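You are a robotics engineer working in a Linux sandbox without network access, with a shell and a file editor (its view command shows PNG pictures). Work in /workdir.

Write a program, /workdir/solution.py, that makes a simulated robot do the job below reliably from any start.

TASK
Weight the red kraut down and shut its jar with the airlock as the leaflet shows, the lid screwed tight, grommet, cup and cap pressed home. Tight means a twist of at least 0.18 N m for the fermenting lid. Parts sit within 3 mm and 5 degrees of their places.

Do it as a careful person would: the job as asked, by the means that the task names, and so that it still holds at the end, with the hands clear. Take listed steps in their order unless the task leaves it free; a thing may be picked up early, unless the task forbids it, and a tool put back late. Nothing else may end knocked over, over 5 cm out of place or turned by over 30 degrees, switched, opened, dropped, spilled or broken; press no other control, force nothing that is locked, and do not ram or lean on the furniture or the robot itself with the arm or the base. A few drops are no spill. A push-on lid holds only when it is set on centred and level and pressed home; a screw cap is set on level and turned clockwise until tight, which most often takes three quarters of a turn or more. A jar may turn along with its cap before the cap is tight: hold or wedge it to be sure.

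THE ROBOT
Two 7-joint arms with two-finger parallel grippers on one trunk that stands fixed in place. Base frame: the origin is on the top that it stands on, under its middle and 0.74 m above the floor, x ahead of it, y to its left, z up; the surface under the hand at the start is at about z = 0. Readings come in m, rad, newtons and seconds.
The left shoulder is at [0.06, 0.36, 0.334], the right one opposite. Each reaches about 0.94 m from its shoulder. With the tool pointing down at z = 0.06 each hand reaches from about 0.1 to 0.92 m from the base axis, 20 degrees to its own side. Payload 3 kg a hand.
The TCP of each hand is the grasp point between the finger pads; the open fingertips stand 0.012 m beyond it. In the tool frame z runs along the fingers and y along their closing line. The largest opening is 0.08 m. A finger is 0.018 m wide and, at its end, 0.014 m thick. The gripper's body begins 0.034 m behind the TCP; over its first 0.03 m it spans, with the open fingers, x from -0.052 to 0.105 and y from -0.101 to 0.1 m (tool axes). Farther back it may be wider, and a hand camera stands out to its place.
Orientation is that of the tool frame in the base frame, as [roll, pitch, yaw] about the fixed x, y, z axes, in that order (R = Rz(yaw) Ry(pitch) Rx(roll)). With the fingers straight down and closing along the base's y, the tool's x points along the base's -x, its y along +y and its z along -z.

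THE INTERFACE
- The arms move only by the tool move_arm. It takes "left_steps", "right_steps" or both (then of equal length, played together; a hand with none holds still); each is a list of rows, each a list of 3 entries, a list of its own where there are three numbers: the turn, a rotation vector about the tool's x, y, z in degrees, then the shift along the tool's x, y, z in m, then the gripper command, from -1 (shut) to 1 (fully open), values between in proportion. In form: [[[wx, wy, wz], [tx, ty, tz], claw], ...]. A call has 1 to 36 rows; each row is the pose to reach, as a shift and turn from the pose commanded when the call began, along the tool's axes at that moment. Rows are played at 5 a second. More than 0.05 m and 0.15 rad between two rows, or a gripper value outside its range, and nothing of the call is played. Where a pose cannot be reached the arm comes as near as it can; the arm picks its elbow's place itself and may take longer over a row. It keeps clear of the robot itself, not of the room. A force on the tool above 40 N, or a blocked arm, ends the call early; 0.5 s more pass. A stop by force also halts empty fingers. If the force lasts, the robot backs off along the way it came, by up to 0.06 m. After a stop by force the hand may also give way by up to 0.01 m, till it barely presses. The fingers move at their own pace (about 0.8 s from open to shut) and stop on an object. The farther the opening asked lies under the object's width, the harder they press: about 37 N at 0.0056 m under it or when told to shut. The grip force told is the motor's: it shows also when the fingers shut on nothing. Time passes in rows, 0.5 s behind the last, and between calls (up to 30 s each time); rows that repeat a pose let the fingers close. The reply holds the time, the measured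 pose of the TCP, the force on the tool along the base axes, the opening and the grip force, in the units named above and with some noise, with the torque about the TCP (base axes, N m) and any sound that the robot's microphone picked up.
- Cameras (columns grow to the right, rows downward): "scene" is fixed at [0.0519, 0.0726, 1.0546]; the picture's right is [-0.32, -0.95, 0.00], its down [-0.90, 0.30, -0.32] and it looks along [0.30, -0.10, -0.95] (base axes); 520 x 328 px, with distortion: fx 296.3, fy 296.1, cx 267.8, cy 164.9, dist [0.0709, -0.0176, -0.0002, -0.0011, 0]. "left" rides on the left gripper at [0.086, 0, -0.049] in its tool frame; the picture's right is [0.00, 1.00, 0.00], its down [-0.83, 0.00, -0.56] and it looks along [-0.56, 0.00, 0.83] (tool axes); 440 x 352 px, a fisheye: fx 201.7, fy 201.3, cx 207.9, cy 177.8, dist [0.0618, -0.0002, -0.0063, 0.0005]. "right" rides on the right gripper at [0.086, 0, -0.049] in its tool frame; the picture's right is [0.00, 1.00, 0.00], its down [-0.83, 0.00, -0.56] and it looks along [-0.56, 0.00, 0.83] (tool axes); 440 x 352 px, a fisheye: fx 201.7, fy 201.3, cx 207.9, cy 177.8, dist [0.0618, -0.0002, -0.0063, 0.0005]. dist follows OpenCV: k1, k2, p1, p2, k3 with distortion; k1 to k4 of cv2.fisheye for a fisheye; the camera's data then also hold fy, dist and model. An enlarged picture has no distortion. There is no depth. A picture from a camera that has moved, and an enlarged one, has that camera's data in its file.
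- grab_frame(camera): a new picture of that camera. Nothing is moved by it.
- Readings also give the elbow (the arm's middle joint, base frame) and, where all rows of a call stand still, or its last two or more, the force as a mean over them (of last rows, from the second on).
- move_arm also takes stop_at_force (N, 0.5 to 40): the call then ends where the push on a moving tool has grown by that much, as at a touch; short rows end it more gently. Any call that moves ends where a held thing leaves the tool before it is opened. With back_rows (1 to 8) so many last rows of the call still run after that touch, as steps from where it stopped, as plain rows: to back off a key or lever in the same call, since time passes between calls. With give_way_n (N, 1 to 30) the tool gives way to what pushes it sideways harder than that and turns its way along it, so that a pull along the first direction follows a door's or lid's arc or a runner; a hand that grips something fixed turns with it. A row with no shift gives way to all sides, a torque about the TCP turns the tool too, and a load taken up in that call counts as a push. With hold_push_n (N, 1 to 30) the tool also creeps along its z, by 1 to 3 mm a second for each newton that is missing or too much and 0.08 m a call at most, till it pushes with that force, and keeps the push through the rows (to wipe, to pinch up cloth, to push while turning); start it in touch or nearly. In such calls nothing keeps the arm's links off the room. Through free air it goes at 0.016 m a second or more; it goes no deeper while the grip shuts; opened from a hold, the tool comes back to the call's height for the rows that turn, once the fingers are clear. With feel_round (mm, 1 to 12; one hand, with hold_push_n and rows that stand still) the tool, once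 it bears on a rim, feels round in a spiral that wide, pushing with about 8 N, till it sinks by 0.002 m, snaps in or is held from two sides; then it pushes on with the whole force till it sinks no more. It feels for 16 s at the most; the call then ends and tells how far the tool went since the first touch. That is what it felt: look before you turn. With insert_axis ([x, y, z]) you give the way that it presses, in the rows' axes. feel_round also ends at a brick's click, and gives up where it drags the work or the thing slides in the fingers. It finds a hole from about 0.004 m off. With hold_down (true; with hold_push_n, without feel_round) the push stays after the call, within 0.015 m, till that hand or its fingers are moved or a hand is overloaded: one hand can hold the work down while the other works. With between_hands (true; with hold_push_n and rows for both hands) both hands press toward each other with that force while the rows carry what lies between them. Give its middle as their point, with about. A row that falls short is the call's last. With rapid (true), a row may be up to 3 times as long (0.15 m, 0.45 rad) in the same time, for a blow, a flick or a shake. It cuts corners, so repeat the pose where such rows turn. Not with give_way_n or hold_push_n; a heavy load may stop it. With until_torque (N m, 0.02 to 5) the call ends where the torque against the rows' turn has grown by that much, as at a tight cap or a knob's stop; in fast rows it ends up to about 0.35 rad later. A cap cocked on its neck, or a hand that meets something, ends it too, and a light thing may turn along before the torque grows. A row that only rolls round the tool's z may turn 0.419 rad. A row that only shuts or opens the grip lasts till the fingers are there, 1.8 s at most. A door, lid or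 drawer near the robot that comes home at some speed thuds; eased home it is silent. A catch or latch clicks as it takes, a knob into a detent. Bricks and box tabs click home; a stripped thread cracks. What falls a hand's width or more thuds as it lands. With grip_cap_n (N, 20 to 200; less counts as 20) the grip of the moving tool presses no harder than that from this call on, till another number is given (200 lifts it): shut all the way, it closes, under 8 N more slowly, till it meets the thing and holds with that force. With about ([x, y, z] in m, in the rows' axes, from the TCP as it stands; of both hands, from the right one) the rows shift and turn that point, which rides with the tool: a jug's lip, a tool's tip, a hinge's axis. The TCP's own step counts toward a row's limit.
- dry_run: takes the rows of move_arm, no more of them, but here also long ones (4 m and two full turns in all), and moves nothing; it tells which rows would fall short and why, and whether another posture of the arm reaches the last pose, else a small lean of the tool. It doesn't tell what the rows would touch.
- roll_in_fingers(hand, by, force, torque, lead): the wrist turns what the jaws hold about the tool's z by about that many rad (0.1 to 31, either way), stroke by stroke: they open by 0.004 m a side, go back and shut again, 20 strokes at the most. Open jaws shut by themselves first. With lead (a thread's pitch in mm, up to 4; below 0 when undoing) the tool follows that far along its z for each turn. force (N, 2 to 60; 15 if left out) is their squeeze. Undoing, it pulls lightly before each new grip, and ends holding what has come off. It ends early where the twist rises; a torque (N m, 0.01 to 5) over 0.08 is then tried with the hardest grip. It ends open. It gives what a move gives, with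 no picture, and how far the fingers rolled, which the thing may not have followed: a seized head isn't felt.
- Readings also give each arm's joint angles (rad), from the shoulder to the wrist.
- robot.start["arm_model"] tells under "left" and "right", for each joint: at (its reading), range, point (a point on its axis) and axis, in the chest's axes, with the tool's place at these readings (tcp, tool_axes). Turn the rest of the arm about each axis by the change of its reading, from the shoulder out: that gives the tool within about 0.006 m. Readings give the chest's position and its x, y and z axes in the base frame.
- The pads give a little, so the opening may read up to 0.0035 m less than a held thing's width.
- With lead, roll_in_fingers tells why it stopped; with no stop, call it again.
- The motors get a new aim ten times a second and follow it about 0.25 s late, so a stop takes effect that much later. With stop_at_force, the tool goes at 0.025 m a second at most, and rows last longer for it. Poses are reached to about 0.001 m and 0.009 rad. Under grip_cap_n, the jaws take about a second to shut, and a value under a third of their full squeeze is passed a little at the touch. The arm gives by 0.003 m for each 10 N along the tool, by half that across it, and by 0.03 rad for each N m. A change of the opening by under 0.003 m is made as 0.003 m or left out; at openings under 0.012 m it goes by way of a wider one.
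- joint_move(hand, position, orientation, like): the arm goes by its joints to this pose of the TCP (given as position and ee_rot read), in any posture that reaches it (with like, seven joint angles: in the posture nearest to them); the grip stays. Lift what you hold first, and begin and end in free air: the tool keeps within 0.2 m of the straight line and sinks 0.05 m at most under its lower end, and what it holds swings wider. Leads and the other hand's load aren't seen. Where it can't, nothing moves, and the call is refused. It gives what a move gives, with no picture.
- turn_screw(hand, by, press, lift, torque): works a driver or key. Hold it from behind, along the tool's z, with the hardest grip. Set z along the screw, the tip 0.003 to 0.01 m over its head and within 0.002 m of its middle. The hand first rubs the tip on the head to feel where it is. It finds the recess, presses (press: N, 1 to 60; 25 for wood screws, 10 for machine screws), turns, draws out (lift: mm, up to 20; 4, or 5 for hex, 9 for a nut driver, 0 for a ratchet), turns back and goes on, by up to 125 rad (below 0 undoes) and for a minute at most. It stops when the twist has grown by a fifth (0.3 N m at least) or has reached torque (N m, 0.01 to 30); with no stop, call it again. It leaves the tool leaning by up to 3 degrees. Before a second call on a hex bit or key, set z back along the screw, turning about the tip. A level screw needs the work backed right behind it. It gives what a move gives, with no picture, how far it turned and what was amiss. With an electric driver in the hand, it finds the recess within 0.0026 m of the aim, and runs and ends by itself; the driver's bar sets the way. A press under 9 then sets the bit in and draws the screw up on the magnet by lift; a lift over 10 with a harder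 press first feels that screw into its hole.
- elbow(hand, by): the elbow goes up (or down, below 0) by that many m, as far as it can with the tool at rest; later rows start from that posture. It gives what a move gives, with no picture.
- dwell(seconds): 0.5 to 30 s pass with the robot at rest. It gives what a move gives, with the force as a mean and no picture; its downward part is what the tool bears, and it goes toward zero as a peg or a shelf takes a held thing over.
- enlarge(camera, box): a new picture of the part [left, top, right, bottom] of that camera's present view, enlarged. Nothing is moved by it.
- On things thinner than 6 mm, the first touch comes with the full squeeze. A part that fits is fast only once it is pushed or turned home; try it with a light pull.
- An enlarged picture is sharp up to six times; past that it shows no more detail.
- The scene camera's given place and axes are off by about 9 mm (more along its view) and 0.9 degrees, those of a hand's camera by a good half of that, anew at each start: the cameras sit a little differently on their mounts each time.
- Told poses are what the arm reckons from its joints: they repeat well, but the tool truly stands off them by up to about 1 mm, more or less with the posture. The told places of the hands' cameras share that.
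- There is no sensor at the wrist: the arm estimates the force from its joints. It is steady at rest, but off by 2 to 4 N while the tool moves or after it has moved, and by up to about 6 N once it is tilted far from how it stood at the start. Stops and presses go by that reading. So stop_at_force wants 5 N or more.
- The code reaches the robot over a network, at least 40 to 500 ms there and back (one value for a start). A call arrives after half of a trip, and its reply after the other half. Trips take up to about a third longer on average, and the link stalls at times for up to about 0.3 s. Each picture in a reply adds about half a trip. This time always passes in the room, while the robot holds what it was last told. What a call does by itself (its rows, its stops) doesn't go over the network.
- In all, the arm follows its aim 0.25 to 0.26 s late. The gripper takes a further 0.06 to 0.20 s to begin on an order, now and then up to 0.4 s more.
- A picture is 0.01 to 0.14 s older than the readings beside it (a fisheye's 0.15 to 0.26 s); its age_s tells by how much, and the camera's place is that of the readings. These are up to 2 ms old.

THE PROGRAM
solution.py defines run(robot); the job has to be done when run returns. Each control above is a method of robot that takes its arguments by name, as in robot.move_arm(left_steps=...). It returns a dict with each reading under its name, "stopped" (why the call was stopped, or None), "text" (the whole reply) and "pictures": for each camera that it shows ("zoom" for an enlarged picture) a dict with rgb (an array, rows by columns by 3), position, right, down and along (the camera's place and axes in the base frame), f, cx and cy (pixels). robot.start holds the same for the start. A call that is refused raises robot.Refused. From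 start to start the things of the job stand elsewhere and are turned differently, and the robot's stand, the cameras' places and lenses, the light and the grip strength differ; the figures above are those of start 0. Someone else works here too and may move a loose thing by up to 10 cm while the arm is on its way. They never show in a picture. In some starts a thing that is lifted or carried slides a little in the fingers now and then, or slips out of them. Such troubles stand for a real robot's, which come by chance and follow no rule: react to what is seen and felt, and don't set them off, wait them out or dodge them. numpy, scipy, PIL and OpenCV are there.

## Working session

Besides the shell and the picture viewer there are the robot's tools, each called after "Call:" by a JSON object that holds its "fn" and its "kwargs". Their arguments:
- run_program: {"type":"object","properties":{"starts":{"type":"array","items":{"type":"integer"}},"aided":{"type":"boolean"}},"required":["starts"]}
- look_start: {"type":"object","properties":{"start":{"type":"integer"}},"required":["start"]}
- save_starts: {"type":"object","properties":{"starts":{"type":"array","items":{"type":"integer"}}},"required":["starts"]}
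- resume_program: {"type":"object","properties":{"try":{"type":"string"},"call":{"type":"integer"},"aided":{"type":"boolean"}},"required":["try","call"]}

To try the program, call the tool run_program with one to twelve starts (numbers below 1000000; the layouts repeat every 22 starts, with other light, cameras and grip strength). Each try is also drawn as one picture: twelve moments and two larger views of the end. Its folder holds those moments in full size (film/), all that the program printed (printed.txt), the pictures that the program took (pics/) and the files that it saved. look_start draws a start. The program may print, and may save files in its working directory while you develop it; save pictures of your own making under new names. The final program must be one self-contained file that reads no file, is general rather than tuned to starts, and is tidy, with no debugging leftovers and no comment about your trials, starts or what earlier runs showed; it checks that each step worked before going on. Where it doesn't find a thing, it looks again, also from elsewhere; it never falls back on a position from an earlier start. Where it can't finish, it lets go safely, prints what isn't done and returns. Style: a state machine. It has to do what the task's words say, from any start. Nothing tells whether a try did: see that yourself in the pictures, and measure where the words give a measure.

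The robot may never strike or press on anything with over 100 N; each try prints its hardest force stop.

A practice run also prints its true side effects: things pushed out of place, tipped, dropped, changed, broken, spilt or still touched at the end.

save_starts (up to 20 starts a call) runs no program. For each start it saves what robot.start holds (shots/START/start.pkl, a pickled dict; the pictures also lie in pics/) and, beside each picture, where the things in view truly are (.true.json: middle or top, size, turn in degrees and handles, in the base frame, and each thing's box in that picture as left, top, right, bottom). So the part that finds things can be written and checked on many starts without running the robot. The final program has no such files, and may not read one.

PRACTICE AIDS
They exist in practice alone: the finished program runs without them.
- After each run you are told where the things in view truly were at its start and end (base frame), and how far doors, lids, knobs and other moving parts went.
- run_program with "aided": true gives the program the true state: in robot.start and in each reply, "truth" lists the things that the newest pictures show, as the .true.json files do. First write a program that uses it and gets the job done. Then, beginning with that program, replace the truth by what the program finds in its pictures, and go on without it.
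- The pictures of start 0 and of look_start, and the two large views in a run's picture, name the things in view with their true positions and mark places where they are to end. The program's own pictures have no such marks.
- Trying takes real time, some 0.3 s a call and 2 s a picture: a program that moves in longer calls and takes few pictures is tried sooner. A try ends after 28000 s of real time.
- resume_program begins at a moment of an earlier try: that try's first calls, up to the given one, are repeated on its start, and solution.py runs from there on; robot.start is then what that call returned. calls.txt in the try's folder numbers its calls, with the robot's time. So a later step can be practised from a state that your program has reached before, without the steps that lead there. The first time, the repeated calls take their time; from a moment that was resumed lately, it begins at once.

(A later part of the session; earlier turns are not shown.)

```bash
cd /workdir; ./sm 054; awk '/== ease/{f=1} /== find/{if(f)exit} f' runs/054_start29/log.txt | ./sq 170
```

```text
054_start29 cap|f0.5|ease cap|cap|f0.5|ease cap|cap|f0.4|ease cap|cap|f0.6|ease cap|cap|f1.1|ease cap|cap|f1.2|ease cap|cap|f1.4|ease cap|cap|14:snap|f1.5|
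== ease cap cpu1 
 #610 t936 l move 1r [-0. 0. -2.] c16 -> [313.8 9.6 228.7] F[-1.4 1.4 1.9] Tz0.04 w16.6 g1 
 #611 t938 l move 3r c49 -> [313.8 9.6 228.7] F[-1.7 1.4 0.9] Tz0.05 w48.6 g0 
 #612 t939 l move 5r [ 0. -0. 13.] c49 -> [313. 10.1 215.5] F[-3.1 1. 1.6] Tz0.02 w48.6 g0 
 #613 t941 l move 3r c39 grip_cap_n=20 -> [313. 10. 215.5] F[-3.2 0.8 2. ] Tz0.04 w41.4 g18 
 #614 t942 l move 4r [-0. 0. -3.] c39 stop_at_force=5 -> [312.9 10. 217. ] F[-3.4 0.9 1.4] Tz-0.06 w41.4 g18 TOUCH r3
 #615 t944 l move 3r c49 grip_cap_n=200 -> [312.9 10. 216.9] F[-3. 1. 0.9] Tz-0.07 w48.6 g0 
 #616 t945 l move 3r [ -0.1 0.1 -40. ] c49 -> [313.2 10.5 256.4] F[-0.1 3.7 -1.2] Tz0.08 w48.6 g0 
 #617 t947 l move 3r c80 -> [313.3 10.5 256.2] F[ 0. 3.6 -1. ] Tz0.09 w79.9 g0 
== note cap cpu1 something has popped loose
== recover cap cpu1 
 #618 t949 l move 5r [ -0.1 0.1 -60. ] c80 -> [313.2 10. 316.5] F[0.8 3.1 0.2] Tz-0.04 w79.9 g0 
 #619 t950 l move 3r c80 -> [313.4 10. 316.1] F[0.6 3.3 0.1] Tz-0.03 w79.9 g0 
```

```bash
cd /workdir && grep -B4 -A1 "== ease" runs/054_start29/log.txt | ./sq 150 | head -21; for r in runs/053_*; do grep -A1 FELT $r/log.txt | tail -8 | grep move | ./sq 120 | tail -2; done | head -16; grep -A40 "== press" runs/054_start29/log.txt | grep -E "TOUCH|stopped in row|measure cap" | ./sq 150 | head -30
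```

```text
 #607 t930 l move 7r [ 0. -0.2 -0. ] c16 hold_push_n=28 -> [313.7 9.6 228.4] F[-0.4 1.9 26.5] Tz0.10 w16.6 g0 
 #608 t932 l move 7r [ 0.1 -0.3 -0. ] c16 hold_push_n=30 -> [313.8 9.6 228.3] F[-1.6 2.2 30.2] Tz0.05 w16.6 g0 
 FELT 0.5
 #609 t935 l move 12r [ -0.5 3.1 -11. ] c16 -> [313.7 9.6 228.7] F[-0.8 0.9 6.1] Tz0.04 w16.6 g1 
== ease cap cpu1 
 #610 t936 l move 1r [-0. 0. -2.] c16 -> [313.8 9.6 228.7] F[-1.4 1.4 1.9] Tz0.04 w16.6 g1 
--
 #654 t1009 l move 7r [ 0.1 -0.1 -0. ] c16 hold_push_n=28 -> [313.6 10. 228.3] F[-1.3 4.2 29.5] Tz0.03 w15.8 g0 
 #655 t1011 l move 7r [ 0.2 -0.2 -0. ] c16 hold_push_n=30 -> [313.6 10. 228.3] F[-1.3 4.1 29.6] Tz0.04 w15.8 g0 
 FELT 0.5
 #656 t1014 l move 12r [ -2.5 1.8 -11. ] c16 -> [313.5 9.8 228.6] F[-0.2 3.6 7.5] Tz0.05 w15.8 g0 
== ease cap cpu5 
 #657 t1015 l move 1r [-0. 0. -2.] c16 -> [313. 10.2 228.9] F[0. 2.8 3.3] Tz0.06 w16.2 g1 
--
 #704 t1092 l move 7r [ 0.1 -0.1 -0. ] c16 hold_push_n=28 -> [313.1 10. 228.2] F[-1. 3.3 27.8] Tz0.14 w16.2 g0 
 #705 t1094 l move 7r [ 0.2 -0.1 -0. ] c16 hold_push_n=30 -> [313.2 9.9 228.2] F[-1.2 4. 30.3] Tz0.16 w16.2 g1 
 FELT 0.4
 #706 t1097 l move 12r [ -0.4 3.1 -11. ] c16 -> [313.6 9.6 229. ] F[-1.4 3.2 5.7] Tz0.16 w16.2 g2 
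== ease cap cpu10 
 #707 t1098 l move 1r [ 0. 0. -2.] c16 -> [313.6 9.7 229.2] F[-0.3 2.2 1.6] Tz0.16 w15.8 g1 
--
 #537 t804 l move 7r [ 1.4 0.1 -6.2] c20 -> [218.9 20.4 210.7] F[-1. 0.9 0.1] Tz0.20 w19.6 g0 
 #696 t1059 l move 8r [ 0.3 1.8 -7.4] c16 -> [219.5 19.2 228.5] F[ 0.2 0.7 -0.1] Tz0.08 w15.7 g0 
 #522 t854 l move 8r [ 0.6 1.7 -7.4] c20 -> [202.4 -67. 210.4] F[ 1.3 -0.2 1.7] Tz-0.07 w20.0 g0 
 #742 t1232 l move 8r [-0.8 1.6 -7.4] c16 -> [203.5 -67.8 228.8] F[0.8 1.1 1.7] Tz0.03 w16.0 g0 
 #522 t793 r move 8r [-0.6 -1.7 -7.4] c20 -> [203.7 -33.7 210.7] F[-0.1 0.3 1.5] Tz-0.30 w20.2 g0 
 #652 t986 l move 8r [-1.5 1.1 -7.4] c16 -> [203.4 -33.5 229. ] F[-0.5 -0.5 0.7] Tz0.08 w16.2 g0 
 #511 t862 r move 9r [-1.2 -1.7 -8. ] c20 -> [347.6 -4.9 211.1] F[-0.8 0. 1.9] Tz-0.15 w19.8 g0 
 #638 t1076 r move 8r [ 1.8 -0.2 -7.4] c16 -> [347.3 -4.2 228.9] F[-1.4 1. 3.5] Tz-0.12 w16.0 g0 
 #492 t807 r move 9r [-1.8 -1. -8. ] c20 -> [269.1 -9.2 210.9] F[-0.7 -1.6 2.8] Tz0.08 w20.0 g0 
 #614 t1001 l move 7r [ 1.6 0.4 -6.8] c16 -> [269.1 -9.7 229.1] F[ 0.5 -0.5 1.3] Tz0.06 w15.4 g0 
 #491 t703 r move 8r [ 0.1 -1.8 -7.4] c20 -> [307.6 3.2 211.1] F[-0.9 -1.1 3.9] Tz-0.03 w20.0 g0 
 #635 t887 l move 6r [ 0.9 0.8 -5.6] c16 -> [307.9 2.6 230.1] F[1.7 2.3 0.9] Tz-0.04 w15.8 g0 
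 #597 t883 l move 9r [-1.5 1.3 -8. ] c20 -> [233.4 -10.5 211.9] F[ 0. -0.6 1. ] Tz0.19 w19.9 g0 
 #713 t1038 l move 7r [-1.1 0.9 -6.2] c16 -> [234. -11.1 229.1] F[1.9 0.7 1.2] Tz0.24 w16.1 g0 
 #532 t751 r move 8r [ 0.4 -1.8 -7.4] c20 -> [257.6 20.4 211.1] F[-1.5 -1.6 0.5] Tz0.07 w19.5 g0 
 #658 t911 l move 6r [ 1.2 0.3 -5.6] c16 -> [257.9 20.3 229. ] F[-0.4 -1.8 1.1] Tz0.13 w16.6 g0 
 F0 measure cap v[0] foot [313.1 10.7 191.4] tilt 0.5 moved [ 0.6 -0.3 -0.9] 0.2deg q0.97 o0.79 err [ 0.2 -0.4 -0.6] tilt 0 
 #596 t906 l move 10r [ 0. 0. 14.] c16 stop_at_force=6 -> [313.7 9.7 228.7] F[-1.9 2. 2.9] Tz0.05 w16.6 g0 TOUCH r6
 #614 t942 l move 4r [-0. 0. -3.] c39 stop_at_force=5 -> [312.9 10. 217. ] F[-3.4 0.9 1.4] Tz-0.06 w41.4 g18 TOUCH r3
 F5 measure cap v[8] foot [313.5 11. 192.7] tilt 0.5 moved [ 0.1 0. -0.1] 0.3deg q0.97 o0.70 err [-0.6 -0. -0.3] tilt 0 
 #643 t985 l move 10r [-0. 0. 14.] c16 stop_at_force=6 -> [313.5 10. 229.9] F[-0.9 3.4 3.4] Tz0.01 w15.8 g0 TOUCH r7
 #661 t1021 l move 4r [-0. 0. -3.] c39 stop_at_force=5 -> [312.8 10.1 215.8] F[-0.8 1.7 2.1] Tz0.03 w41.4 g18 TOUCH r3
 F10 measure cap v[16] foot [313.2 10.3 192.8] tilt 0.4 moved [-0.2 -0.3 -0.4] 0.1deg q0.98 o0.79 err [ 0.3 -0.6 -0.2] tilt 0 
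 #693 t1068 l move 10r [ 0. 0. 14.] c16 stop_at_force=6 -> [313.3 10.1 230. ] F[-0.3 2.2 2.8] Tz0.18 w15.8 g0 TOUCH r6
 #711 t1104 l move 3r [ 0. 0. -3.] c39 stop_at_force=5 -> [313.9 9.9 217.1] F[1.2 2.6 1.8] Tz0.02 w41.4 g19 TOUCH r3
 F15 measure cap v[24] foot [313.6 10.6 192.5] tilt 0.3 moved [-0.1 -0.4 -0.5] 0.2deg q0.94 o0.74 err [ 0.5 -0.4 -0.5] tilt 0 
 #741 t1149 l move 10r [-0. 0. 14.] c16 stop_at_force=6 -> [314.2 10. 230. ] F[0.2 2.1 1.8] Tz0.11 w16.6 g0 TOUCH r6
 F20 measure cap v[38] foot [313.9 10.2 193.5] tilt 0.9 moved [-0.3 -0.2 -0.7] 0.1deg q0.96 o0.90 err [ 0.7 -0.7 0.5] tilt 0 
 #802 t1248 r move 10r [ 0. -0. 14.] c16 stop_at_force=6 -> [313.8 9.8 230.8] F[-1.3 1.1 0.7] Tz-0.06 w15.5 g0 TOUCH r6
 #820 t1285 r move 4r [ 0. -0. -3.] c39 stop_at_force=5 -> [314. 9.7 215.8] F[1.2 2. 2.4] Tz-0.02 w41.0 g19 TOUCH r3
 F25 measure cap v[46] foot [313.7 10.9 192.9] tilt 1.0 moved [-0.1 -0.4 -0.7] 0.2deg q0.95 o0.93 err [ 0.7 -0.3 -0.1] tilt 0 
 #854 t1335 r move 10r [-0.2 0.5 14.2] c16 stop_at_force=6 -> [314.1 10.9 230.6] F[-0.7 2.2 1.1] Tz-0.16 w16.2 g0 TOUCH r7
 #872 t1371 r move 4r [ 0. -0. -3.] c39 stop_at_force=5 -> [313.9 10.9 216.4] F[0.4 1.8 0.3] Tz-0.02 w41.4 g19 TOUCH r2
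 F30 measure cap v[54] foot [314.7 11.3 193.4] tilt 0.4 moved [ 0.3 0.1 -0.2] 0.1deg q0.91 o0.94 err [0.6 0.3 0.4] tilt 0 
 #900 t1406 r move 10r [-0. 0. 14.] c16 stop_at_force=6 -> [314.8 11.7 230.5] F[-1.5 1.5 1.8] Tz0.02 w16.2 g0 TOUCH r7
 #918 t1443 r move 4r [-0. 0. -3.] c39 stop_at_force=5 -> [313.6 11.1 215.9] F[-1.4 2.2 1.4] Tz0.05 w41.4 g18 TOUCH r3
 F35 measure cap v[62] foot [314.1 10. 193.3] tilt 0.2 moved [ 0.4 -0.4 0.3] 0.2deg q0.96 o0.77 err [ 1.1 -1. 0.3] tilt 0 
 #947 t1482 r move 10r [ 0. 0. 14.] c16 stop_at_force=6 -> [314.4 10.3 230.6] F[-1.3 2.6 2.1] Tz-0.01 w16.2 g0 TOUCH r7
 F36 measure cap v[63, 65] foot [314.1 10.6 192.8] tilt 0.3 moved [-0. 0.6 -0.3] 0.1deg q0.91 o0.89 err [ 1.1 -0.4 0.8] tilt 0 
```

```bash
cd /workdir && cat build.py && wc -l src/*.py && diff -r src src_bak_053 && echo same
```

```text
import sys,glob
# build.py [dev tail files...] [state files (*.gz)...] : solution.py = src/p*.py (+ tails)
src=''.join(open(f).read().strip('\n')+'\n\n\n' for f in sorted(glob.glob('/workdir/src/p[0-9]*.py'))).rstrip('\n')+'\n'
open('/workdir/core.py','w').write(src)
for f in sys.argv[1:]:
    if not f.endswith('.gz'): src+='\n\n'+open('/workdir/src/'+f+'.py').read()
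src=src.replace('RESUME = []','RESUME = '+repr(['/workdir/'+f for f in sys.argv[1:] if f.endswith('.gz')]))
compile(src,'solution.py','exec'); open('/workdir/solution.py','w').write(src); print(src.count('\n'),'lines')
    46 src/dev1.py
    30 src/dev2.py
    30 src/dev3.py
   117 src/devlog.py
   103 src/p0_head.py
   111 src/p1_things.py
   226 src/p2a_view.py
   249 src/p2b_find.py
   202 src/p3_arm.py
   320 src/p4_hand.py
   250 src/p5_lookout.py
    97 src/p6_steps.py
   400 src/p7_job.py
     3 src/probe.py
    79 src/probe_cap.py
  2263 total
diff -r src/probe.py src_bak_053/probe.py
2,3c2,15
<     job.rig.sounds[:] = ['snap', 'pop']; job.PATIENCE = 9; job.hand.rest(); job.hand.aim = job.hand.tool
<     job.run(job.press)
---
>     hand = job.hand; rng = np.random.default_rng(2)
>     job.touch_down(*job.step.press)
>     hand.line(shift(-UP * 0.018) @ hand.aim, 0.0005, stop_at_force=26); centre = np.array([*job.part.foot[:2], 0.1367]); level = hand.tool[:3, :3]
>     hand.rise(0.018)
>     for trial in range(70):
>         rot = level @ turn(UP, np.radians(rng.uniform(-25, 25)))
>         goal = pose(rot, centre + [*rng.normal(size=2) * 0.0006, 0])
>         hand.line(shift(UP * 0.003) @ goal)
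>         r = hand.line(shift(-UP * 0.014) @ goal, 0.0005, stop_at_force=26)
>         log('RES', trial, (r['stopped'] or '')[:60], hand.tool[:3, 3] * 1e3, hand.reading('force'))
>         if 'limit' in (r['stopped'] or ''): break
>         r = hand.line(shift(UP * 0.015) @ hand.aim, 0.015)
>         if r['stopped']: log('RES rise', r['stopped']); break
>     hand.rise(0.04)
```

```bash
cd /workdir && cat src/p0_head.py src/p1_things.py src/p4_hand.py
```

```text
"""Weights the red kraut down and shuts its jar with the airlock, in the leaflet's order.

Every part is a body of revolution. The hand cameras, calibrated against the fingers, find the
parts by colour and measure them by fitting their outlines. A state machine (class Job) takes each
part through find, pick, set, fasten and check. Lengths are in metres, except in the tables
marked as millimetres.
"""
import contextlib
import itertools

import cv2
import numpy as np
from scipy.sparse.csgraph import dijkstra
from scipy.spatial import cKDTree
from scipy.spatial.transform import Rotation

MM = 0.001
X, Y, UP = np.eye(3)
SIDES = ("left", "right")


class Setback(Exception):
    """A step did not work out; the state machine decides what comes next."""


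class NoWay(Setback):
    """An arm cannot get somewhere by one way; another way may do."""


# ---------------------------------------------------------------- geometry

def norm(v):
    return np.linalg.norm(v, axis=-1)


def unit(v):
    v = np.asarray(v, float)
    return v / np.maximum(norm(v), 1e-12)[..., None]


def dot(a, b):
    return (a * b).sum(-1)


def degrees_between(a, b):
    return np.degrees(np.arccos(np.clip(dot(a, b), -1, 1)))


def turn(axis, angle):
    """Rotation matrices about a unit axis, for an angle or an array of angles (rad)."""
    k = np.cross(np.eye(3), axis)
    angle = np.asarray(angle, float)[..., None, None]
    return np.eye(3) + np.sin(angle) * k + (1 - np.cos(angle)) * (k @ k)


def swing(a, b):
    """The shortest rotation that takes unit vector a to unit vector b."""
    normal = np.cross(a, b)
    axis = unit(normal) if norm(normal) > 1e-9 else across(a)[0]
    return turn(axis, np.arctan2(norm(normal), a @ b))


def across(axis):
    """Two unit vectors that make a right-handed frame with the axis."""
    first = unit(np.cross(Y if abs(axis[1]) < 0.9 else X, axis))
    return first, np.cross(axis, first)


def pose(rotation=np.eye(3), position=(0, 0, 0)):
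    """Homogeneous transforms; stacks of rotations and positions broadcast."""
    rotation, position = np.asarray(rotation), np.asarray(position)
    out = np.zeros(np.broadcast_shapes(rotation.shape[:-2], position.shape[:-1]) + (4, 4))
    out[..., :3, :3], out[..., :3, 3], out[..., 3, 3] = rotation, position, 1
    return out


def shift(offset):
    return pose(position=offset)


def inverse(t):
    back = np.swapaxes(t[..., :3, :3], -1, -2)
    return pose(back, -(back @ t[..., :3, 3:])[..., 0])


def carry(t, points):
    """Points (n, 3) moved by a transform, or by each of a stack of transforms."""
    return points @ np.swapaxes(t[..., :3, :3], -1, -2) + t[..., None, :3, 3]


def grid(*ranges):
    return np.stack(np.meshgrid(*ranges, indexing="ij"), -1).reshape(-1, len(ranges))


def spaced(low, high, step):
    return np.linspace(low, high, int(np.ceil(abs(high - low) / step - 1e-9)) + 1)


def pointing_down(yaw, lean=0.0):
    """Tool axes (degrees): fingers down, the camera side raised by lean and facing along yaw."""
    return turn(UP, np.radians(yaw)) @ turn(Y, np.radians(np.add(lean, 180)))


# ---------------------------------------------------------------- the things

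BOARD = 0.01                          # top of the boards that the parts lie on
REACH_X, BEHIND_X, REACH_Y = 0.685, -0.3, (-0.7, 0.65)    # the arms keep inside these bounds
CEILING = (0.08, 0.25), (0.8, 0.75)   # and under this line, given as its x and its z


class Shape:
    """A body of revolution: its profile (radius, height) runs from the foot outward, up and back.

    lies tells the tilts (degrees) at which it can rest on its side."""

    def __init__(self, name, colour, profile, lies=()):
        self.name, self.colour, self.lies = name, colour, lies
        self.profile = MM * np.array(profile, float)
        self.radius, self.height = self.profile.max(0)
        self.reach = np.hypot(self.radius, self.height / 2)
        points = []
        for a, b in zip(self.profile, self.profile[1:]):
            for part in spaced(0, 1, 0.004 / max(norm(b - a), 0.004)):
                radius, height = a + (b - a) * part
                angle = spaced(0, 2 * np.pi, 0.005 / max(radius, 0.003))[1:]
                points.append(np.c_[radius * np.cos(angle), radius * np.sin(angle), height + 0 * angle])
        self.points = np.vstack(points)


class Body:
    """A shape at a place: the middle of its foot and its axis."""

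    def __init__(self, shape, foot, axis=UP):
        self.shape, self.foot, self.axis = shape, np.array(foot, float), unit(axis)
        self.frame = pose(np.array([*across(self.axis), self.axis]).T, self.foot)

    @classmethod
    def around(cls, shape, middle, axis):
        return cls(shape, middle - axis * shape.height / 2, axis)

    def at(self, height):
        return self.foot + self.axis * height

    @property
    def middle(self):
        return self.at(self.shape.height / 2)

    @property
    def tilt(self):
        return degrees_between(self.axis, UP)

    def moved(self, t):
        return Body(self.shape, carry(t, self.foot[None])[0], t[:3, :3] @ self.axis)

    def points(self):
        return carry(self.frame, self.shape.points)

    def lowest(self):
        radius, height = self.shape.profile.T
        return self.foot[2] + (height * self.axis[2] - radius * norm(self.axis[:2])).min()

    def first_hit(self, origins, directions, beyond=0.0):
        """How far each ray goes, from beyond on, until it meets the body; infinite if it misses."""
        o = ((origins - self.foot) @ self.frame[:3, :3]).T[..., None]
        d = (directions @ self.frame[:3, :3]).T[..., None]
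        (radius, height), (out, rise) = self.shape.profile[:-1].T, np.diff(self.shape.profile, axis=0).T
        rise = np.where(rise == 0, 1e-5, rise)
        base, slope = radius + out / rise * (o[2] - height), out / rise * d[2]
        a = d[0] ** 2 + d[1] ** 2 - slope ** 2 + 1e-12
        b = o[0] * d[0] + o[1] * d[1] - base * slope
        square = b * b - a * (o[0] ** 2 + o[1] ** 2 - base ** 2)
        t = (np.multiply.outer([-1, 1], np.sqrt(abs(square))) - b) / a
        part = (o[2] + t * d[2] - height) / rise
        return np.where((square >= 0) & (part >= 0) & (part <= 1) & (t > beyond), t, np.inf).min((0, 2))

    def edges(self, eye, step):
        """Points and tangents along the rims, and along the flanks as they outline from the eye."""
        local = (eye - self.foot) @ self.frame[:3, :3]
        points, tangents = [], []
        for radius, height in np.unique(self.shape.profile[self.shape.profile[:, 0] > 0], axis=0):
            angle = spaced(0, 2 * np.pi, min(step / radius, 0.3))[1:]
            points.append(np.c_[radius * np.cos(angle), radius * np.sin(angle), height + 0 * angle])
            tangents.append(np.c_[-np.sin(angle), np.cos(angle), 0 * angle])
        for a, b in zip(self.shape.profile, self.shape.profile[1:]):
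            out, rise = b - a
            cosine = (a[0] + out / rise * (local[2] - a[1])) / norm(local[:2]) if rise > 0.004 else 1
            if abs(cosine) < 0.97:
                for angle in np.arctan2(local[1], local[0]) + np.arccos(cosine) * np.array([-1, 1]):
                    lift = np.array([[np.cos(angle), np.sin(angle), 0], UP])
                    part = spaced(0.15, 0.85, min(step / rise, 0.35))[:, None]
                    points.append((a + (b - a) * part) @ lift)
                    tangents.append(unit((b - a) @ lift) + 0 * part)
        return carry(self.frame, np.vstack(points)), np.vstack(tangents) @ self.frame[:3, :3].T


# Profiles in millimetres.
JAR = Shape("jar", "magenta", [(0, 0), (59.2, 0), (59.2, 10), (57, 10), (57, 91.5), (46.7, 102), (46.7, 122),
                               (42.8, 122), (42.8, 102), (53, 91), (53, 88.5), (0, 88.5)])
DISC = Shape("packing disc", "green", [(0, 0), (40.9, 0), (40.9, 3.4), (6, 3.4), (6, 28.2), (4.5, 30), (0, 30)])
WEIGHT = Shape("weight", "blue", [(6.9, 0), (38.4, 0), (38.4, 12), (17, 12), (17, 28), (6.9, 28), (6.9, 0)])
SEAL = Shape("seal", "orange", [(39, 0), (42, 0), (42, 8), (46.9, 8), (46.9, 10.5), (39, 10.5), (39, 0)])
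LID = Shape("lid", "white", [(49, 0), (51.8, 0), (51.8, 20), (24, 20), (24, 40), (8.6, 40), (8.6, 17), (49, 17),
                             (49, 0)])
GROMMET = Shape("grommet", "black", [(5.3, 0), (7.7, 0), (7.7, 10), (14, 10), (14, 20), (6, 20), (5.3, 0)],
                lies=(90, 58))
CUP = Shape("cup", "white", [(0, 0), (4.6, 0), (4.6, 19), (17.5, 19), (17.5, 41.1), (17.5, 42.5), (17.5, 58.4),
                             (14.7, 58.4), (14.7, 22), (4.6, 22), (4.6, 66), (0, 66)], lies=(90,))
BELL = Shape("bell", "yellow", [(7.2, 0), (9.5, 0), (9.5, 37.5), (0, 37.5), (0, 35), (6.1, 35), (6.1, 1.3), (7.2, 0)],
             lies=(90,))
CAP = Shape("cap", "red", [(18, 0), (20.9, 0), (20.9, 24), (0, 24), (0, 22), (18, 22), (18, 0)], lies=(90,))
STAND = Shape("cup's stand", "brown", [(6.5, 0), (15, 0), (15, 20), (6.5, 20), (6.5, 0)])
PARTS = (DISC, WEIGHT, SEAL, LID, GROMMET, CUP, BELL, CAP)


# ---------------------------------------------------------------- the hands

OPEN = 0.08                           # the largest opening
GIVE = 0.0003                         # how far the arm gives along the tool for each newton
SPLAY = 0.0001                        # and how far the tool then strives away from the shoulder


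class Hand:
    """Moves one arm and takes its camera's pictures. Both hands share the readings and the list of sounds."""

    def __init__(self, robot, side, readings, sounds):
        self.robot, self.side, self.readings, self.sounds = robot, side, readings, sounds
        self.arm = Arm(side, robot.start)
        self.outward = 1 if side == "left" else -1
        self.aim, self.asked_opening = self.tool, OPEN       # the pose and the opening last commanded
        self.load = None              # what the hand holds, as a body in the tool's axes
        self.parking = self.posture   # the posture in which it waits while the other hand works
        picture = robot.start["pictures"].get(side) or self.call("grab_frame", camera=side)["pictures"][side]
        self.lens = Lens(picture)
        self.mount = inverse(self.tool) @ told_camera(picture)
        self.gain = 1.0
        self.calibrated = False

    def call(self, control, **arguments):
        try:
            reply = getattr(self.robot, control)(**arguments)
        except self.robot.Refused as refusal:
            raise NoWay(f"{control} was refused: {refusal}") from None
        self.readings.update(reply)
        self.sounds += [sound for sound in str(reply.get("heard")).split(", ") if sound in ("snap", "pop")]
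        if self.load and "left the tool" in (reply.get("stopped") or ""):
            self.aim = self.tool
            raise Setback("it slipped out of the fingers")
        return reply

    def reading(self, name):
        return np.array(self.readings[f"{self.side}_{name}"], float)

    @property
    def tool(self):
        return pose(Rotation.from_euler("xyz", self.reading("ee_rot")).as_matrix(), self.reading("position"))

    @property
    def posture(self):
        return self.reading("joint angles")

    @property
    def opening(self):
        return float(self.reading("width"))

    @property
    def roll_room(self):
        """How far (rad) the wrist can still roll clockwise, and how far back."""
        return (self.arm.high[6] - self.posture[6], self.posture[6] - self.arm.low[6])[::self.arm.sense]

    def extra_balls(self):
        """Balls that cover the fingers and the load."""
        balls = [[0, side * (self.opening / 2 + out), z, radius]
                 for side in (1, -1) for out, z, radius in ((0.007, 0.002, 0.014), (0.014, -0.02, 0.018))]
        if self.load:
            points = self.load.points()
            cells = np.unique(np.floor((points - points.min(0)) / 0.03), axis=0, return_inverse=True)[1].ravel()
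            for cell in range(cells.max() + 1):
                centre = points[cells == cell].mean(0)
                balls.append([*centre, norm(points[cells == cell] - centre).max()])
        return np.array(balls)

    def rows(self, spin, offset, count, hold=0):
        """Rows that make a turn (degrees) and a shift in even steps, and then stand still."""
        claw = float(np.clip(2 * self.asked_opening / OPEN - 1, -1, 1))
        return [[(spin * part).tolist(), (offset * part).tolist(), claw]
                for part in np.minimum(np.arange(1, count + hold + 1) / count, 1)]

    def rows_to(self, goal, step, hold=0):
        """Rows along the straight line from the commanded pose to the goal."""
        change = inverse(self.aim) @ goal
        spin, offset = Rotation.from_matrix(change[:3, :3]).as_rotvec(degrees=True), change[:3, 3]
        count = max(min(norm(offset) / step, 36 - hold), norm(offset) / 0.048, norm(spin) / 7, 1)
        return self.rows(spin, offset, int(np.ceil(count)), hold)

    def play(self, rows, goal, **options):
        """Plays rows that end at the goal, and notes where that leaves the commanded pose."""
        reply = self.call("move_arm", **{f"{self.side}_steps": rows}, **options)
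        way, miss = unit(goal[:3, 3] - self.aim[:3, 3]), self.tool[:3, 3] - goal[:3, 3]
        if "on the row's line" in reply["text"] and "until_torque" not in options:
            self.aim = shift(way * (miss @ way)) @ goal
        elif reply["stopped"] or "hold_push_n" in options or "out of reach" in reply["text"]:
            self.aim = self.tool
        else:
            self.aim = goal
        return reply

    def line(self, goal, step=0.025, hold=0, **options):
        return self.play(self.rows_to(goal, step, hold), goal, **options)

    def roll(self, degrees, step, pitch=0.0, hold=0, **options):
        """Turns the tool about its own z, following a thread of the given pitch."""
        spin, offset = UP * degrees, UP * pitch * degrees / 360
        rows = self.rows(spin, offset, int(abs(degrees) // step) + 1, hold)
        return self.play(rows, self.aim @ pose(turn(UP, np.radians(degrees)), offset), **options)

    def glide(self, goal, step=0.025, within=None):
        """A straight move through free air; if need be it is made good until the tool is within so much."""
        aim = goal
        for _ in range(3):
            reply = self.line(aim, step, **({"stop_at_force": 10} if step < 0.01 else {}))
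            if reply["stopped"]:
                raise Setback(f"the {self.side} hand was stopped: {reply['stopped']}")
            if within:
                self.rest()
            miss = goal[:3, 3] - self.tool[:3, 3]
            if norm(miss) > 0.004:
                raise NoWay(f"the {self.side} hand falls short")
            if not within or norm(miss[:2]) < within:
                return
            aim = shift(0.7 * miss) @ aim

    def rise(self, height):
        self.line(shift(UP * height) @ self.aim, 0.015)

    def bear(self, force):
        """Leans on what the hand touches with about that force, by the arm's own give."""
        for share in (0.8, 0.6):
            self.rest()
            excess = np.clip(self.reading("force")[2] - force, -20, 20)
            if abs(excess) > 3:
                self.rise(share * excess * GIVE)

    def push(self, force, before, spot):
        """Changes a downward push, and draws the hand in or out so that it stays over a spot as the arm gives."""
        inward = unit((self.arm.point[0] - spot) * [1, 1, 0])
        drift = (self.tool[:3, 3] - spot) * [1, 1, 0]
        goal = shift(inward * SPLAY * (force - before) - drift) @ self.aim
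        if self.line(goal, hold=6, hold_push_n=force)["stopped"]:
            raise Setback("the push was stopped")

    def relax(self, force):
        """Takes a downward push off again without dragging what it bore on, and ends just above that."""
        inward = unit((self.arm.point[0] - self.tool[:3, 3]) * [1, 1, 0])
        self.line(shift((UP * GIVE - inward * SPLAY) * force + UP * 0.002) @ self.aim, 0.001)
        self.aim = self.tool

    def can_reach(self, goal):
        reply = self.call("dry_run", **{f"{self.side}_steps": self.rows_to(goal, 0.025)})
        return not reply.get(f"{self.side} hand would fall short")

    def set_opening(self, opening, **options):
        self.asked_opening = min(opening, OPEN)
        self.line(self.aim, hold=2, **options)

    def hop(self, start, goal):
        """A straight move of the joints, in pieces over which the tool stays near its chord."""
        tools = self.arm.tools(np.linspace(start, goal, 9))
        path = tools[:, :3, 3]
        if (norm(path - np.linspace(path[0], path[-1], 9)).max() > 0.08 or abs(goal - start).max() > 1.8
                or path[:, 2].min() < path[[0, -1], 2].min() - 0.02):
            self.hop(start, (start + goal) / 2)
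            self.hop((start + goal) / 2, goal)
            return
        reply = self.call("joint_move", hand=self.side, position=path[-1].tolist(), like=goal.tolist(),
                          orientation=Rotation.from_matrix(tools[-1, :3, :3]).as_euler("xyz").tolist())
        self.aim = self.tool if reply["stopped"] else tools[-1]
        if reply["stopped"]:
            raise Setback(f"the {self.side} arm was stopped: {reply['stopped']}")

    def rest(self, seconds=0.5):
        self.call("dwell", seconds=seconds)

    def picture(self, points=None):
        """The camera's whole picture, or an enlargement of the part that shows the points."""
        if points is None:
            return self.call("grab_frame", camera=self.side)["pictures"][self.side]
        pixels = self.lens.pixels(carry(inverse(self.tool @ self.mount), points))
        middle = (pixels.min(0) + pixels.max(0)) / 2
        half = np.clip(np.ptp(pixels, axis=0).max() / 2 + 8, 37, 150)
        middle = np.clip(middle, half, self.lens.size - half)
        box = [int(edge) for edge in (*(middle - half), *(middle + half))]
        return self.call("enlarge", camera=self.side, box=box)["pictures"]["zoom"]

    def view(self, body=None, squeezed=1.0):
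        """A view of everything, or a close one of a body.

        For a load that is squeezed to a share of its width, space is stretched to make it round again."""
        points = body and body.middle + 1.3 * body.shape.reach * np.vstack([np.eye(3), -np.eye(3)])
        carried = [self.held()] if self.load and not (body and body.shape is self.load.shape) else []
        scales = np.array([1, squeezed, 1])
        mount = pose(scales[:, None] * self.mount[:3, :3], self.mount[:3, 3] / scales)
        return View(self.picture(points), self.tool, mount, self.opening / squeezed, self.gain, carried)

    def held(self):
        """Where the load is in the room."""
        return self.load.moved(self.tool)

    def calibrate_camera(self):
        """Finds how the camera really sits on the tool, and its colour cast. Needs the table in view."""
        shots = []
        for opening in (0.012, 0.04, OPEN):
            self.set_opening(opening)
            self.rest()
            shots.append((self.picture(carry(self.tool, finger_edges(max(opening, 0.04))[0])), self.opening))
        mount, share = calibrate(shots, self.mount)
        if share > 0.5:
            self.mount, self.calibrated = mount, True
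        self.gain = self.gain * self.view().balance()


class Rig:
    """Both hands, and what is known of the things round them."""

    def __init__(self, robot):
        self.readings = dict(robot.start)
        self.sounds = []              # since the last push fit was done: snaps of going home, pops of coming loose
        self.hands = [Hand(robot, side, self.readings, self.sounds) for side in SIDES]
        self.bodies = {}              # shape: where it was last seen, unless it is held
        self.fixtures = grid(spaced(0.45, 0.7, 0.025), spaced(-0.5, 0.45, 0.025), spaced(0.03, 0.28, 0.05))
        self.busy = self.hands[0]     # the hand that works; the other one is parked
        self.setbacks = 0             # in the present step; the more, the more the choice of postures varies
        self.rng = np.random.default_rng(0)

    @property
    def snapped(self):
        return self.sounds.count("snap") > self.sounds.count("pop")

    def other(self, hand):
        return self.hands[hand is self.hands[0]]

    def points(self, *but):
        return np.vstack([self.fixtures] + [body.points() for shape, body in self.bodies.items() if shape not in but])

    def space(self, hand):
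        """Where a hand may go while the other one is parked."""
        other = self.other(hand)
        centres, radii = other.arm.balls(other.parking[None], other.extra_balls())
        return Space(hand.arm, hand.extra_balls(), self.points(), (centres[0], radii))

    def travel(self, hand, posture):
        """Takes the arm to a posture, round everything that is known."""
        for _ in range(3):
            if abs(hand.posture - posture).max() < 0.02:
                return
            path = self.space(hand).route(hand.posture, posture, self.rng)
            if path is None:
                continue
            for stop in path[1:]:
                hand.hop(hand.posture, stop)
                if abs(hand.posture - stop).max() > 0.3:
                    break
            if norm(hand.tool[:3, 3] - hand.arm.tools(posture[None])[0, :3, 3]) < 0.01:
                return
        raise NoWay(f"no free way for the {hand.side} arm")

    def ranked(self, hand, tools, costs=0.0, space=None, gripper=True, each=3):
        """Clear postures for the tool poses, the best first: (cost, pose index, posture)."""
        index, q = hand.arm.postures(tools, 120)
        cost = (costs + self.setbacks * self.rng.random(len(tools)))[index]
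        cost = cost + hand.arm.strain(q) + 0.25 * norm((q - hand.posture) * JOINT_WEIGHT)
        order = np.argsort(cost)
        space, taken = space or self.space(hand), np.zeros(len(tools), int)
        for chunk in np.array_split(order, len(order) // 300 + 1):
            chunk = chunk[taken[index[chunk]] < each]
            for i in chunk[space.gap(q[chunk], gripper) > 0.008] if len(chunk) else ():
                taken[index[i]] += 1
                if taken[index[i]] <= each:
                    yield cost[i], index[i], q[i]

    def go(self, hand, tools, costs=0.0):
        """Takes the hand to the best of the tool poses that it can get to; tells which."""
        trouble = NoWay(f"the {hand.side} hand cannot get there")
        for _, index, posture in itertools.islice(self.ranked(hand, tools, costs, each=1), 5):
            try:
                self.travel(hand, posture)
                return index
            except NoWay as no_way:
                trouble = no_way
        raise trouble

    def approaches(self, hand, tools, starts, costs):
        """Ways to reach tool poses along straight lines from their starts, or from above these.

        Yields (cost, pose index, posture to begin in), the best first."""
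        space = self.space(hand)
        for cost, index, posture in itertools.islice(self.ranked(hand, tools, costs, space, False, 2), 150):
            for rise in (0, 0.04, 0.08, 0.12):
                posture = hand.arm.nearest(shift(UP * rise) @ starts[index], posture)
                if posture is None or space.gap(posture[None], False) < 0.005:
                    break
                if space.gap(posture[None]) > 0.005:
                    yield cost, index, posture
                    break

    def approach(self, hands, tools, starts, costs=0.0):
        """Takes the hand that suits best to the start for one of the tool poses; tells which pose."""
        ways = [(*way, hand) for hand in hands
                for way in itertools.islice(self.approaches(hand, tools, starts, costs), 4)]
        trouble = NoWay("no hand can get there")
        for _, index, posture, hand in sorted(ways, key=lambda way: way[0]):
            try:
                self.take_turn(hand)
                self.travel(hand, posture)
                if hand.can_reach(tools[index]):
                    if norm(hand.aim - starts[index]).max() > 0.002:
                        hand.glide(starts[index])
                    return index
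            except NoWay as no_way:
                trouble = no_way
        raise trouble

    def take_turn(self, hand):
        """Makes a hand the one that works, and gets the other out of its way."""
        if hand is not self.busy:
            self.park(self.busy)
            self.busy = hand

    def park(self, hand):
        places = grid([0.3, 0.36], hand.outward * np.array([0.45, 0.5]), [0.38])
        if norm(places - hand.tool[:3, 3]).min() > 0.03:
            self.go(hand, pose(pointing_down(spaced(-60, 60, 30), 15)[:, None], places).reshape(-1, 4, 4))
        hand.parking = hand.posture
```

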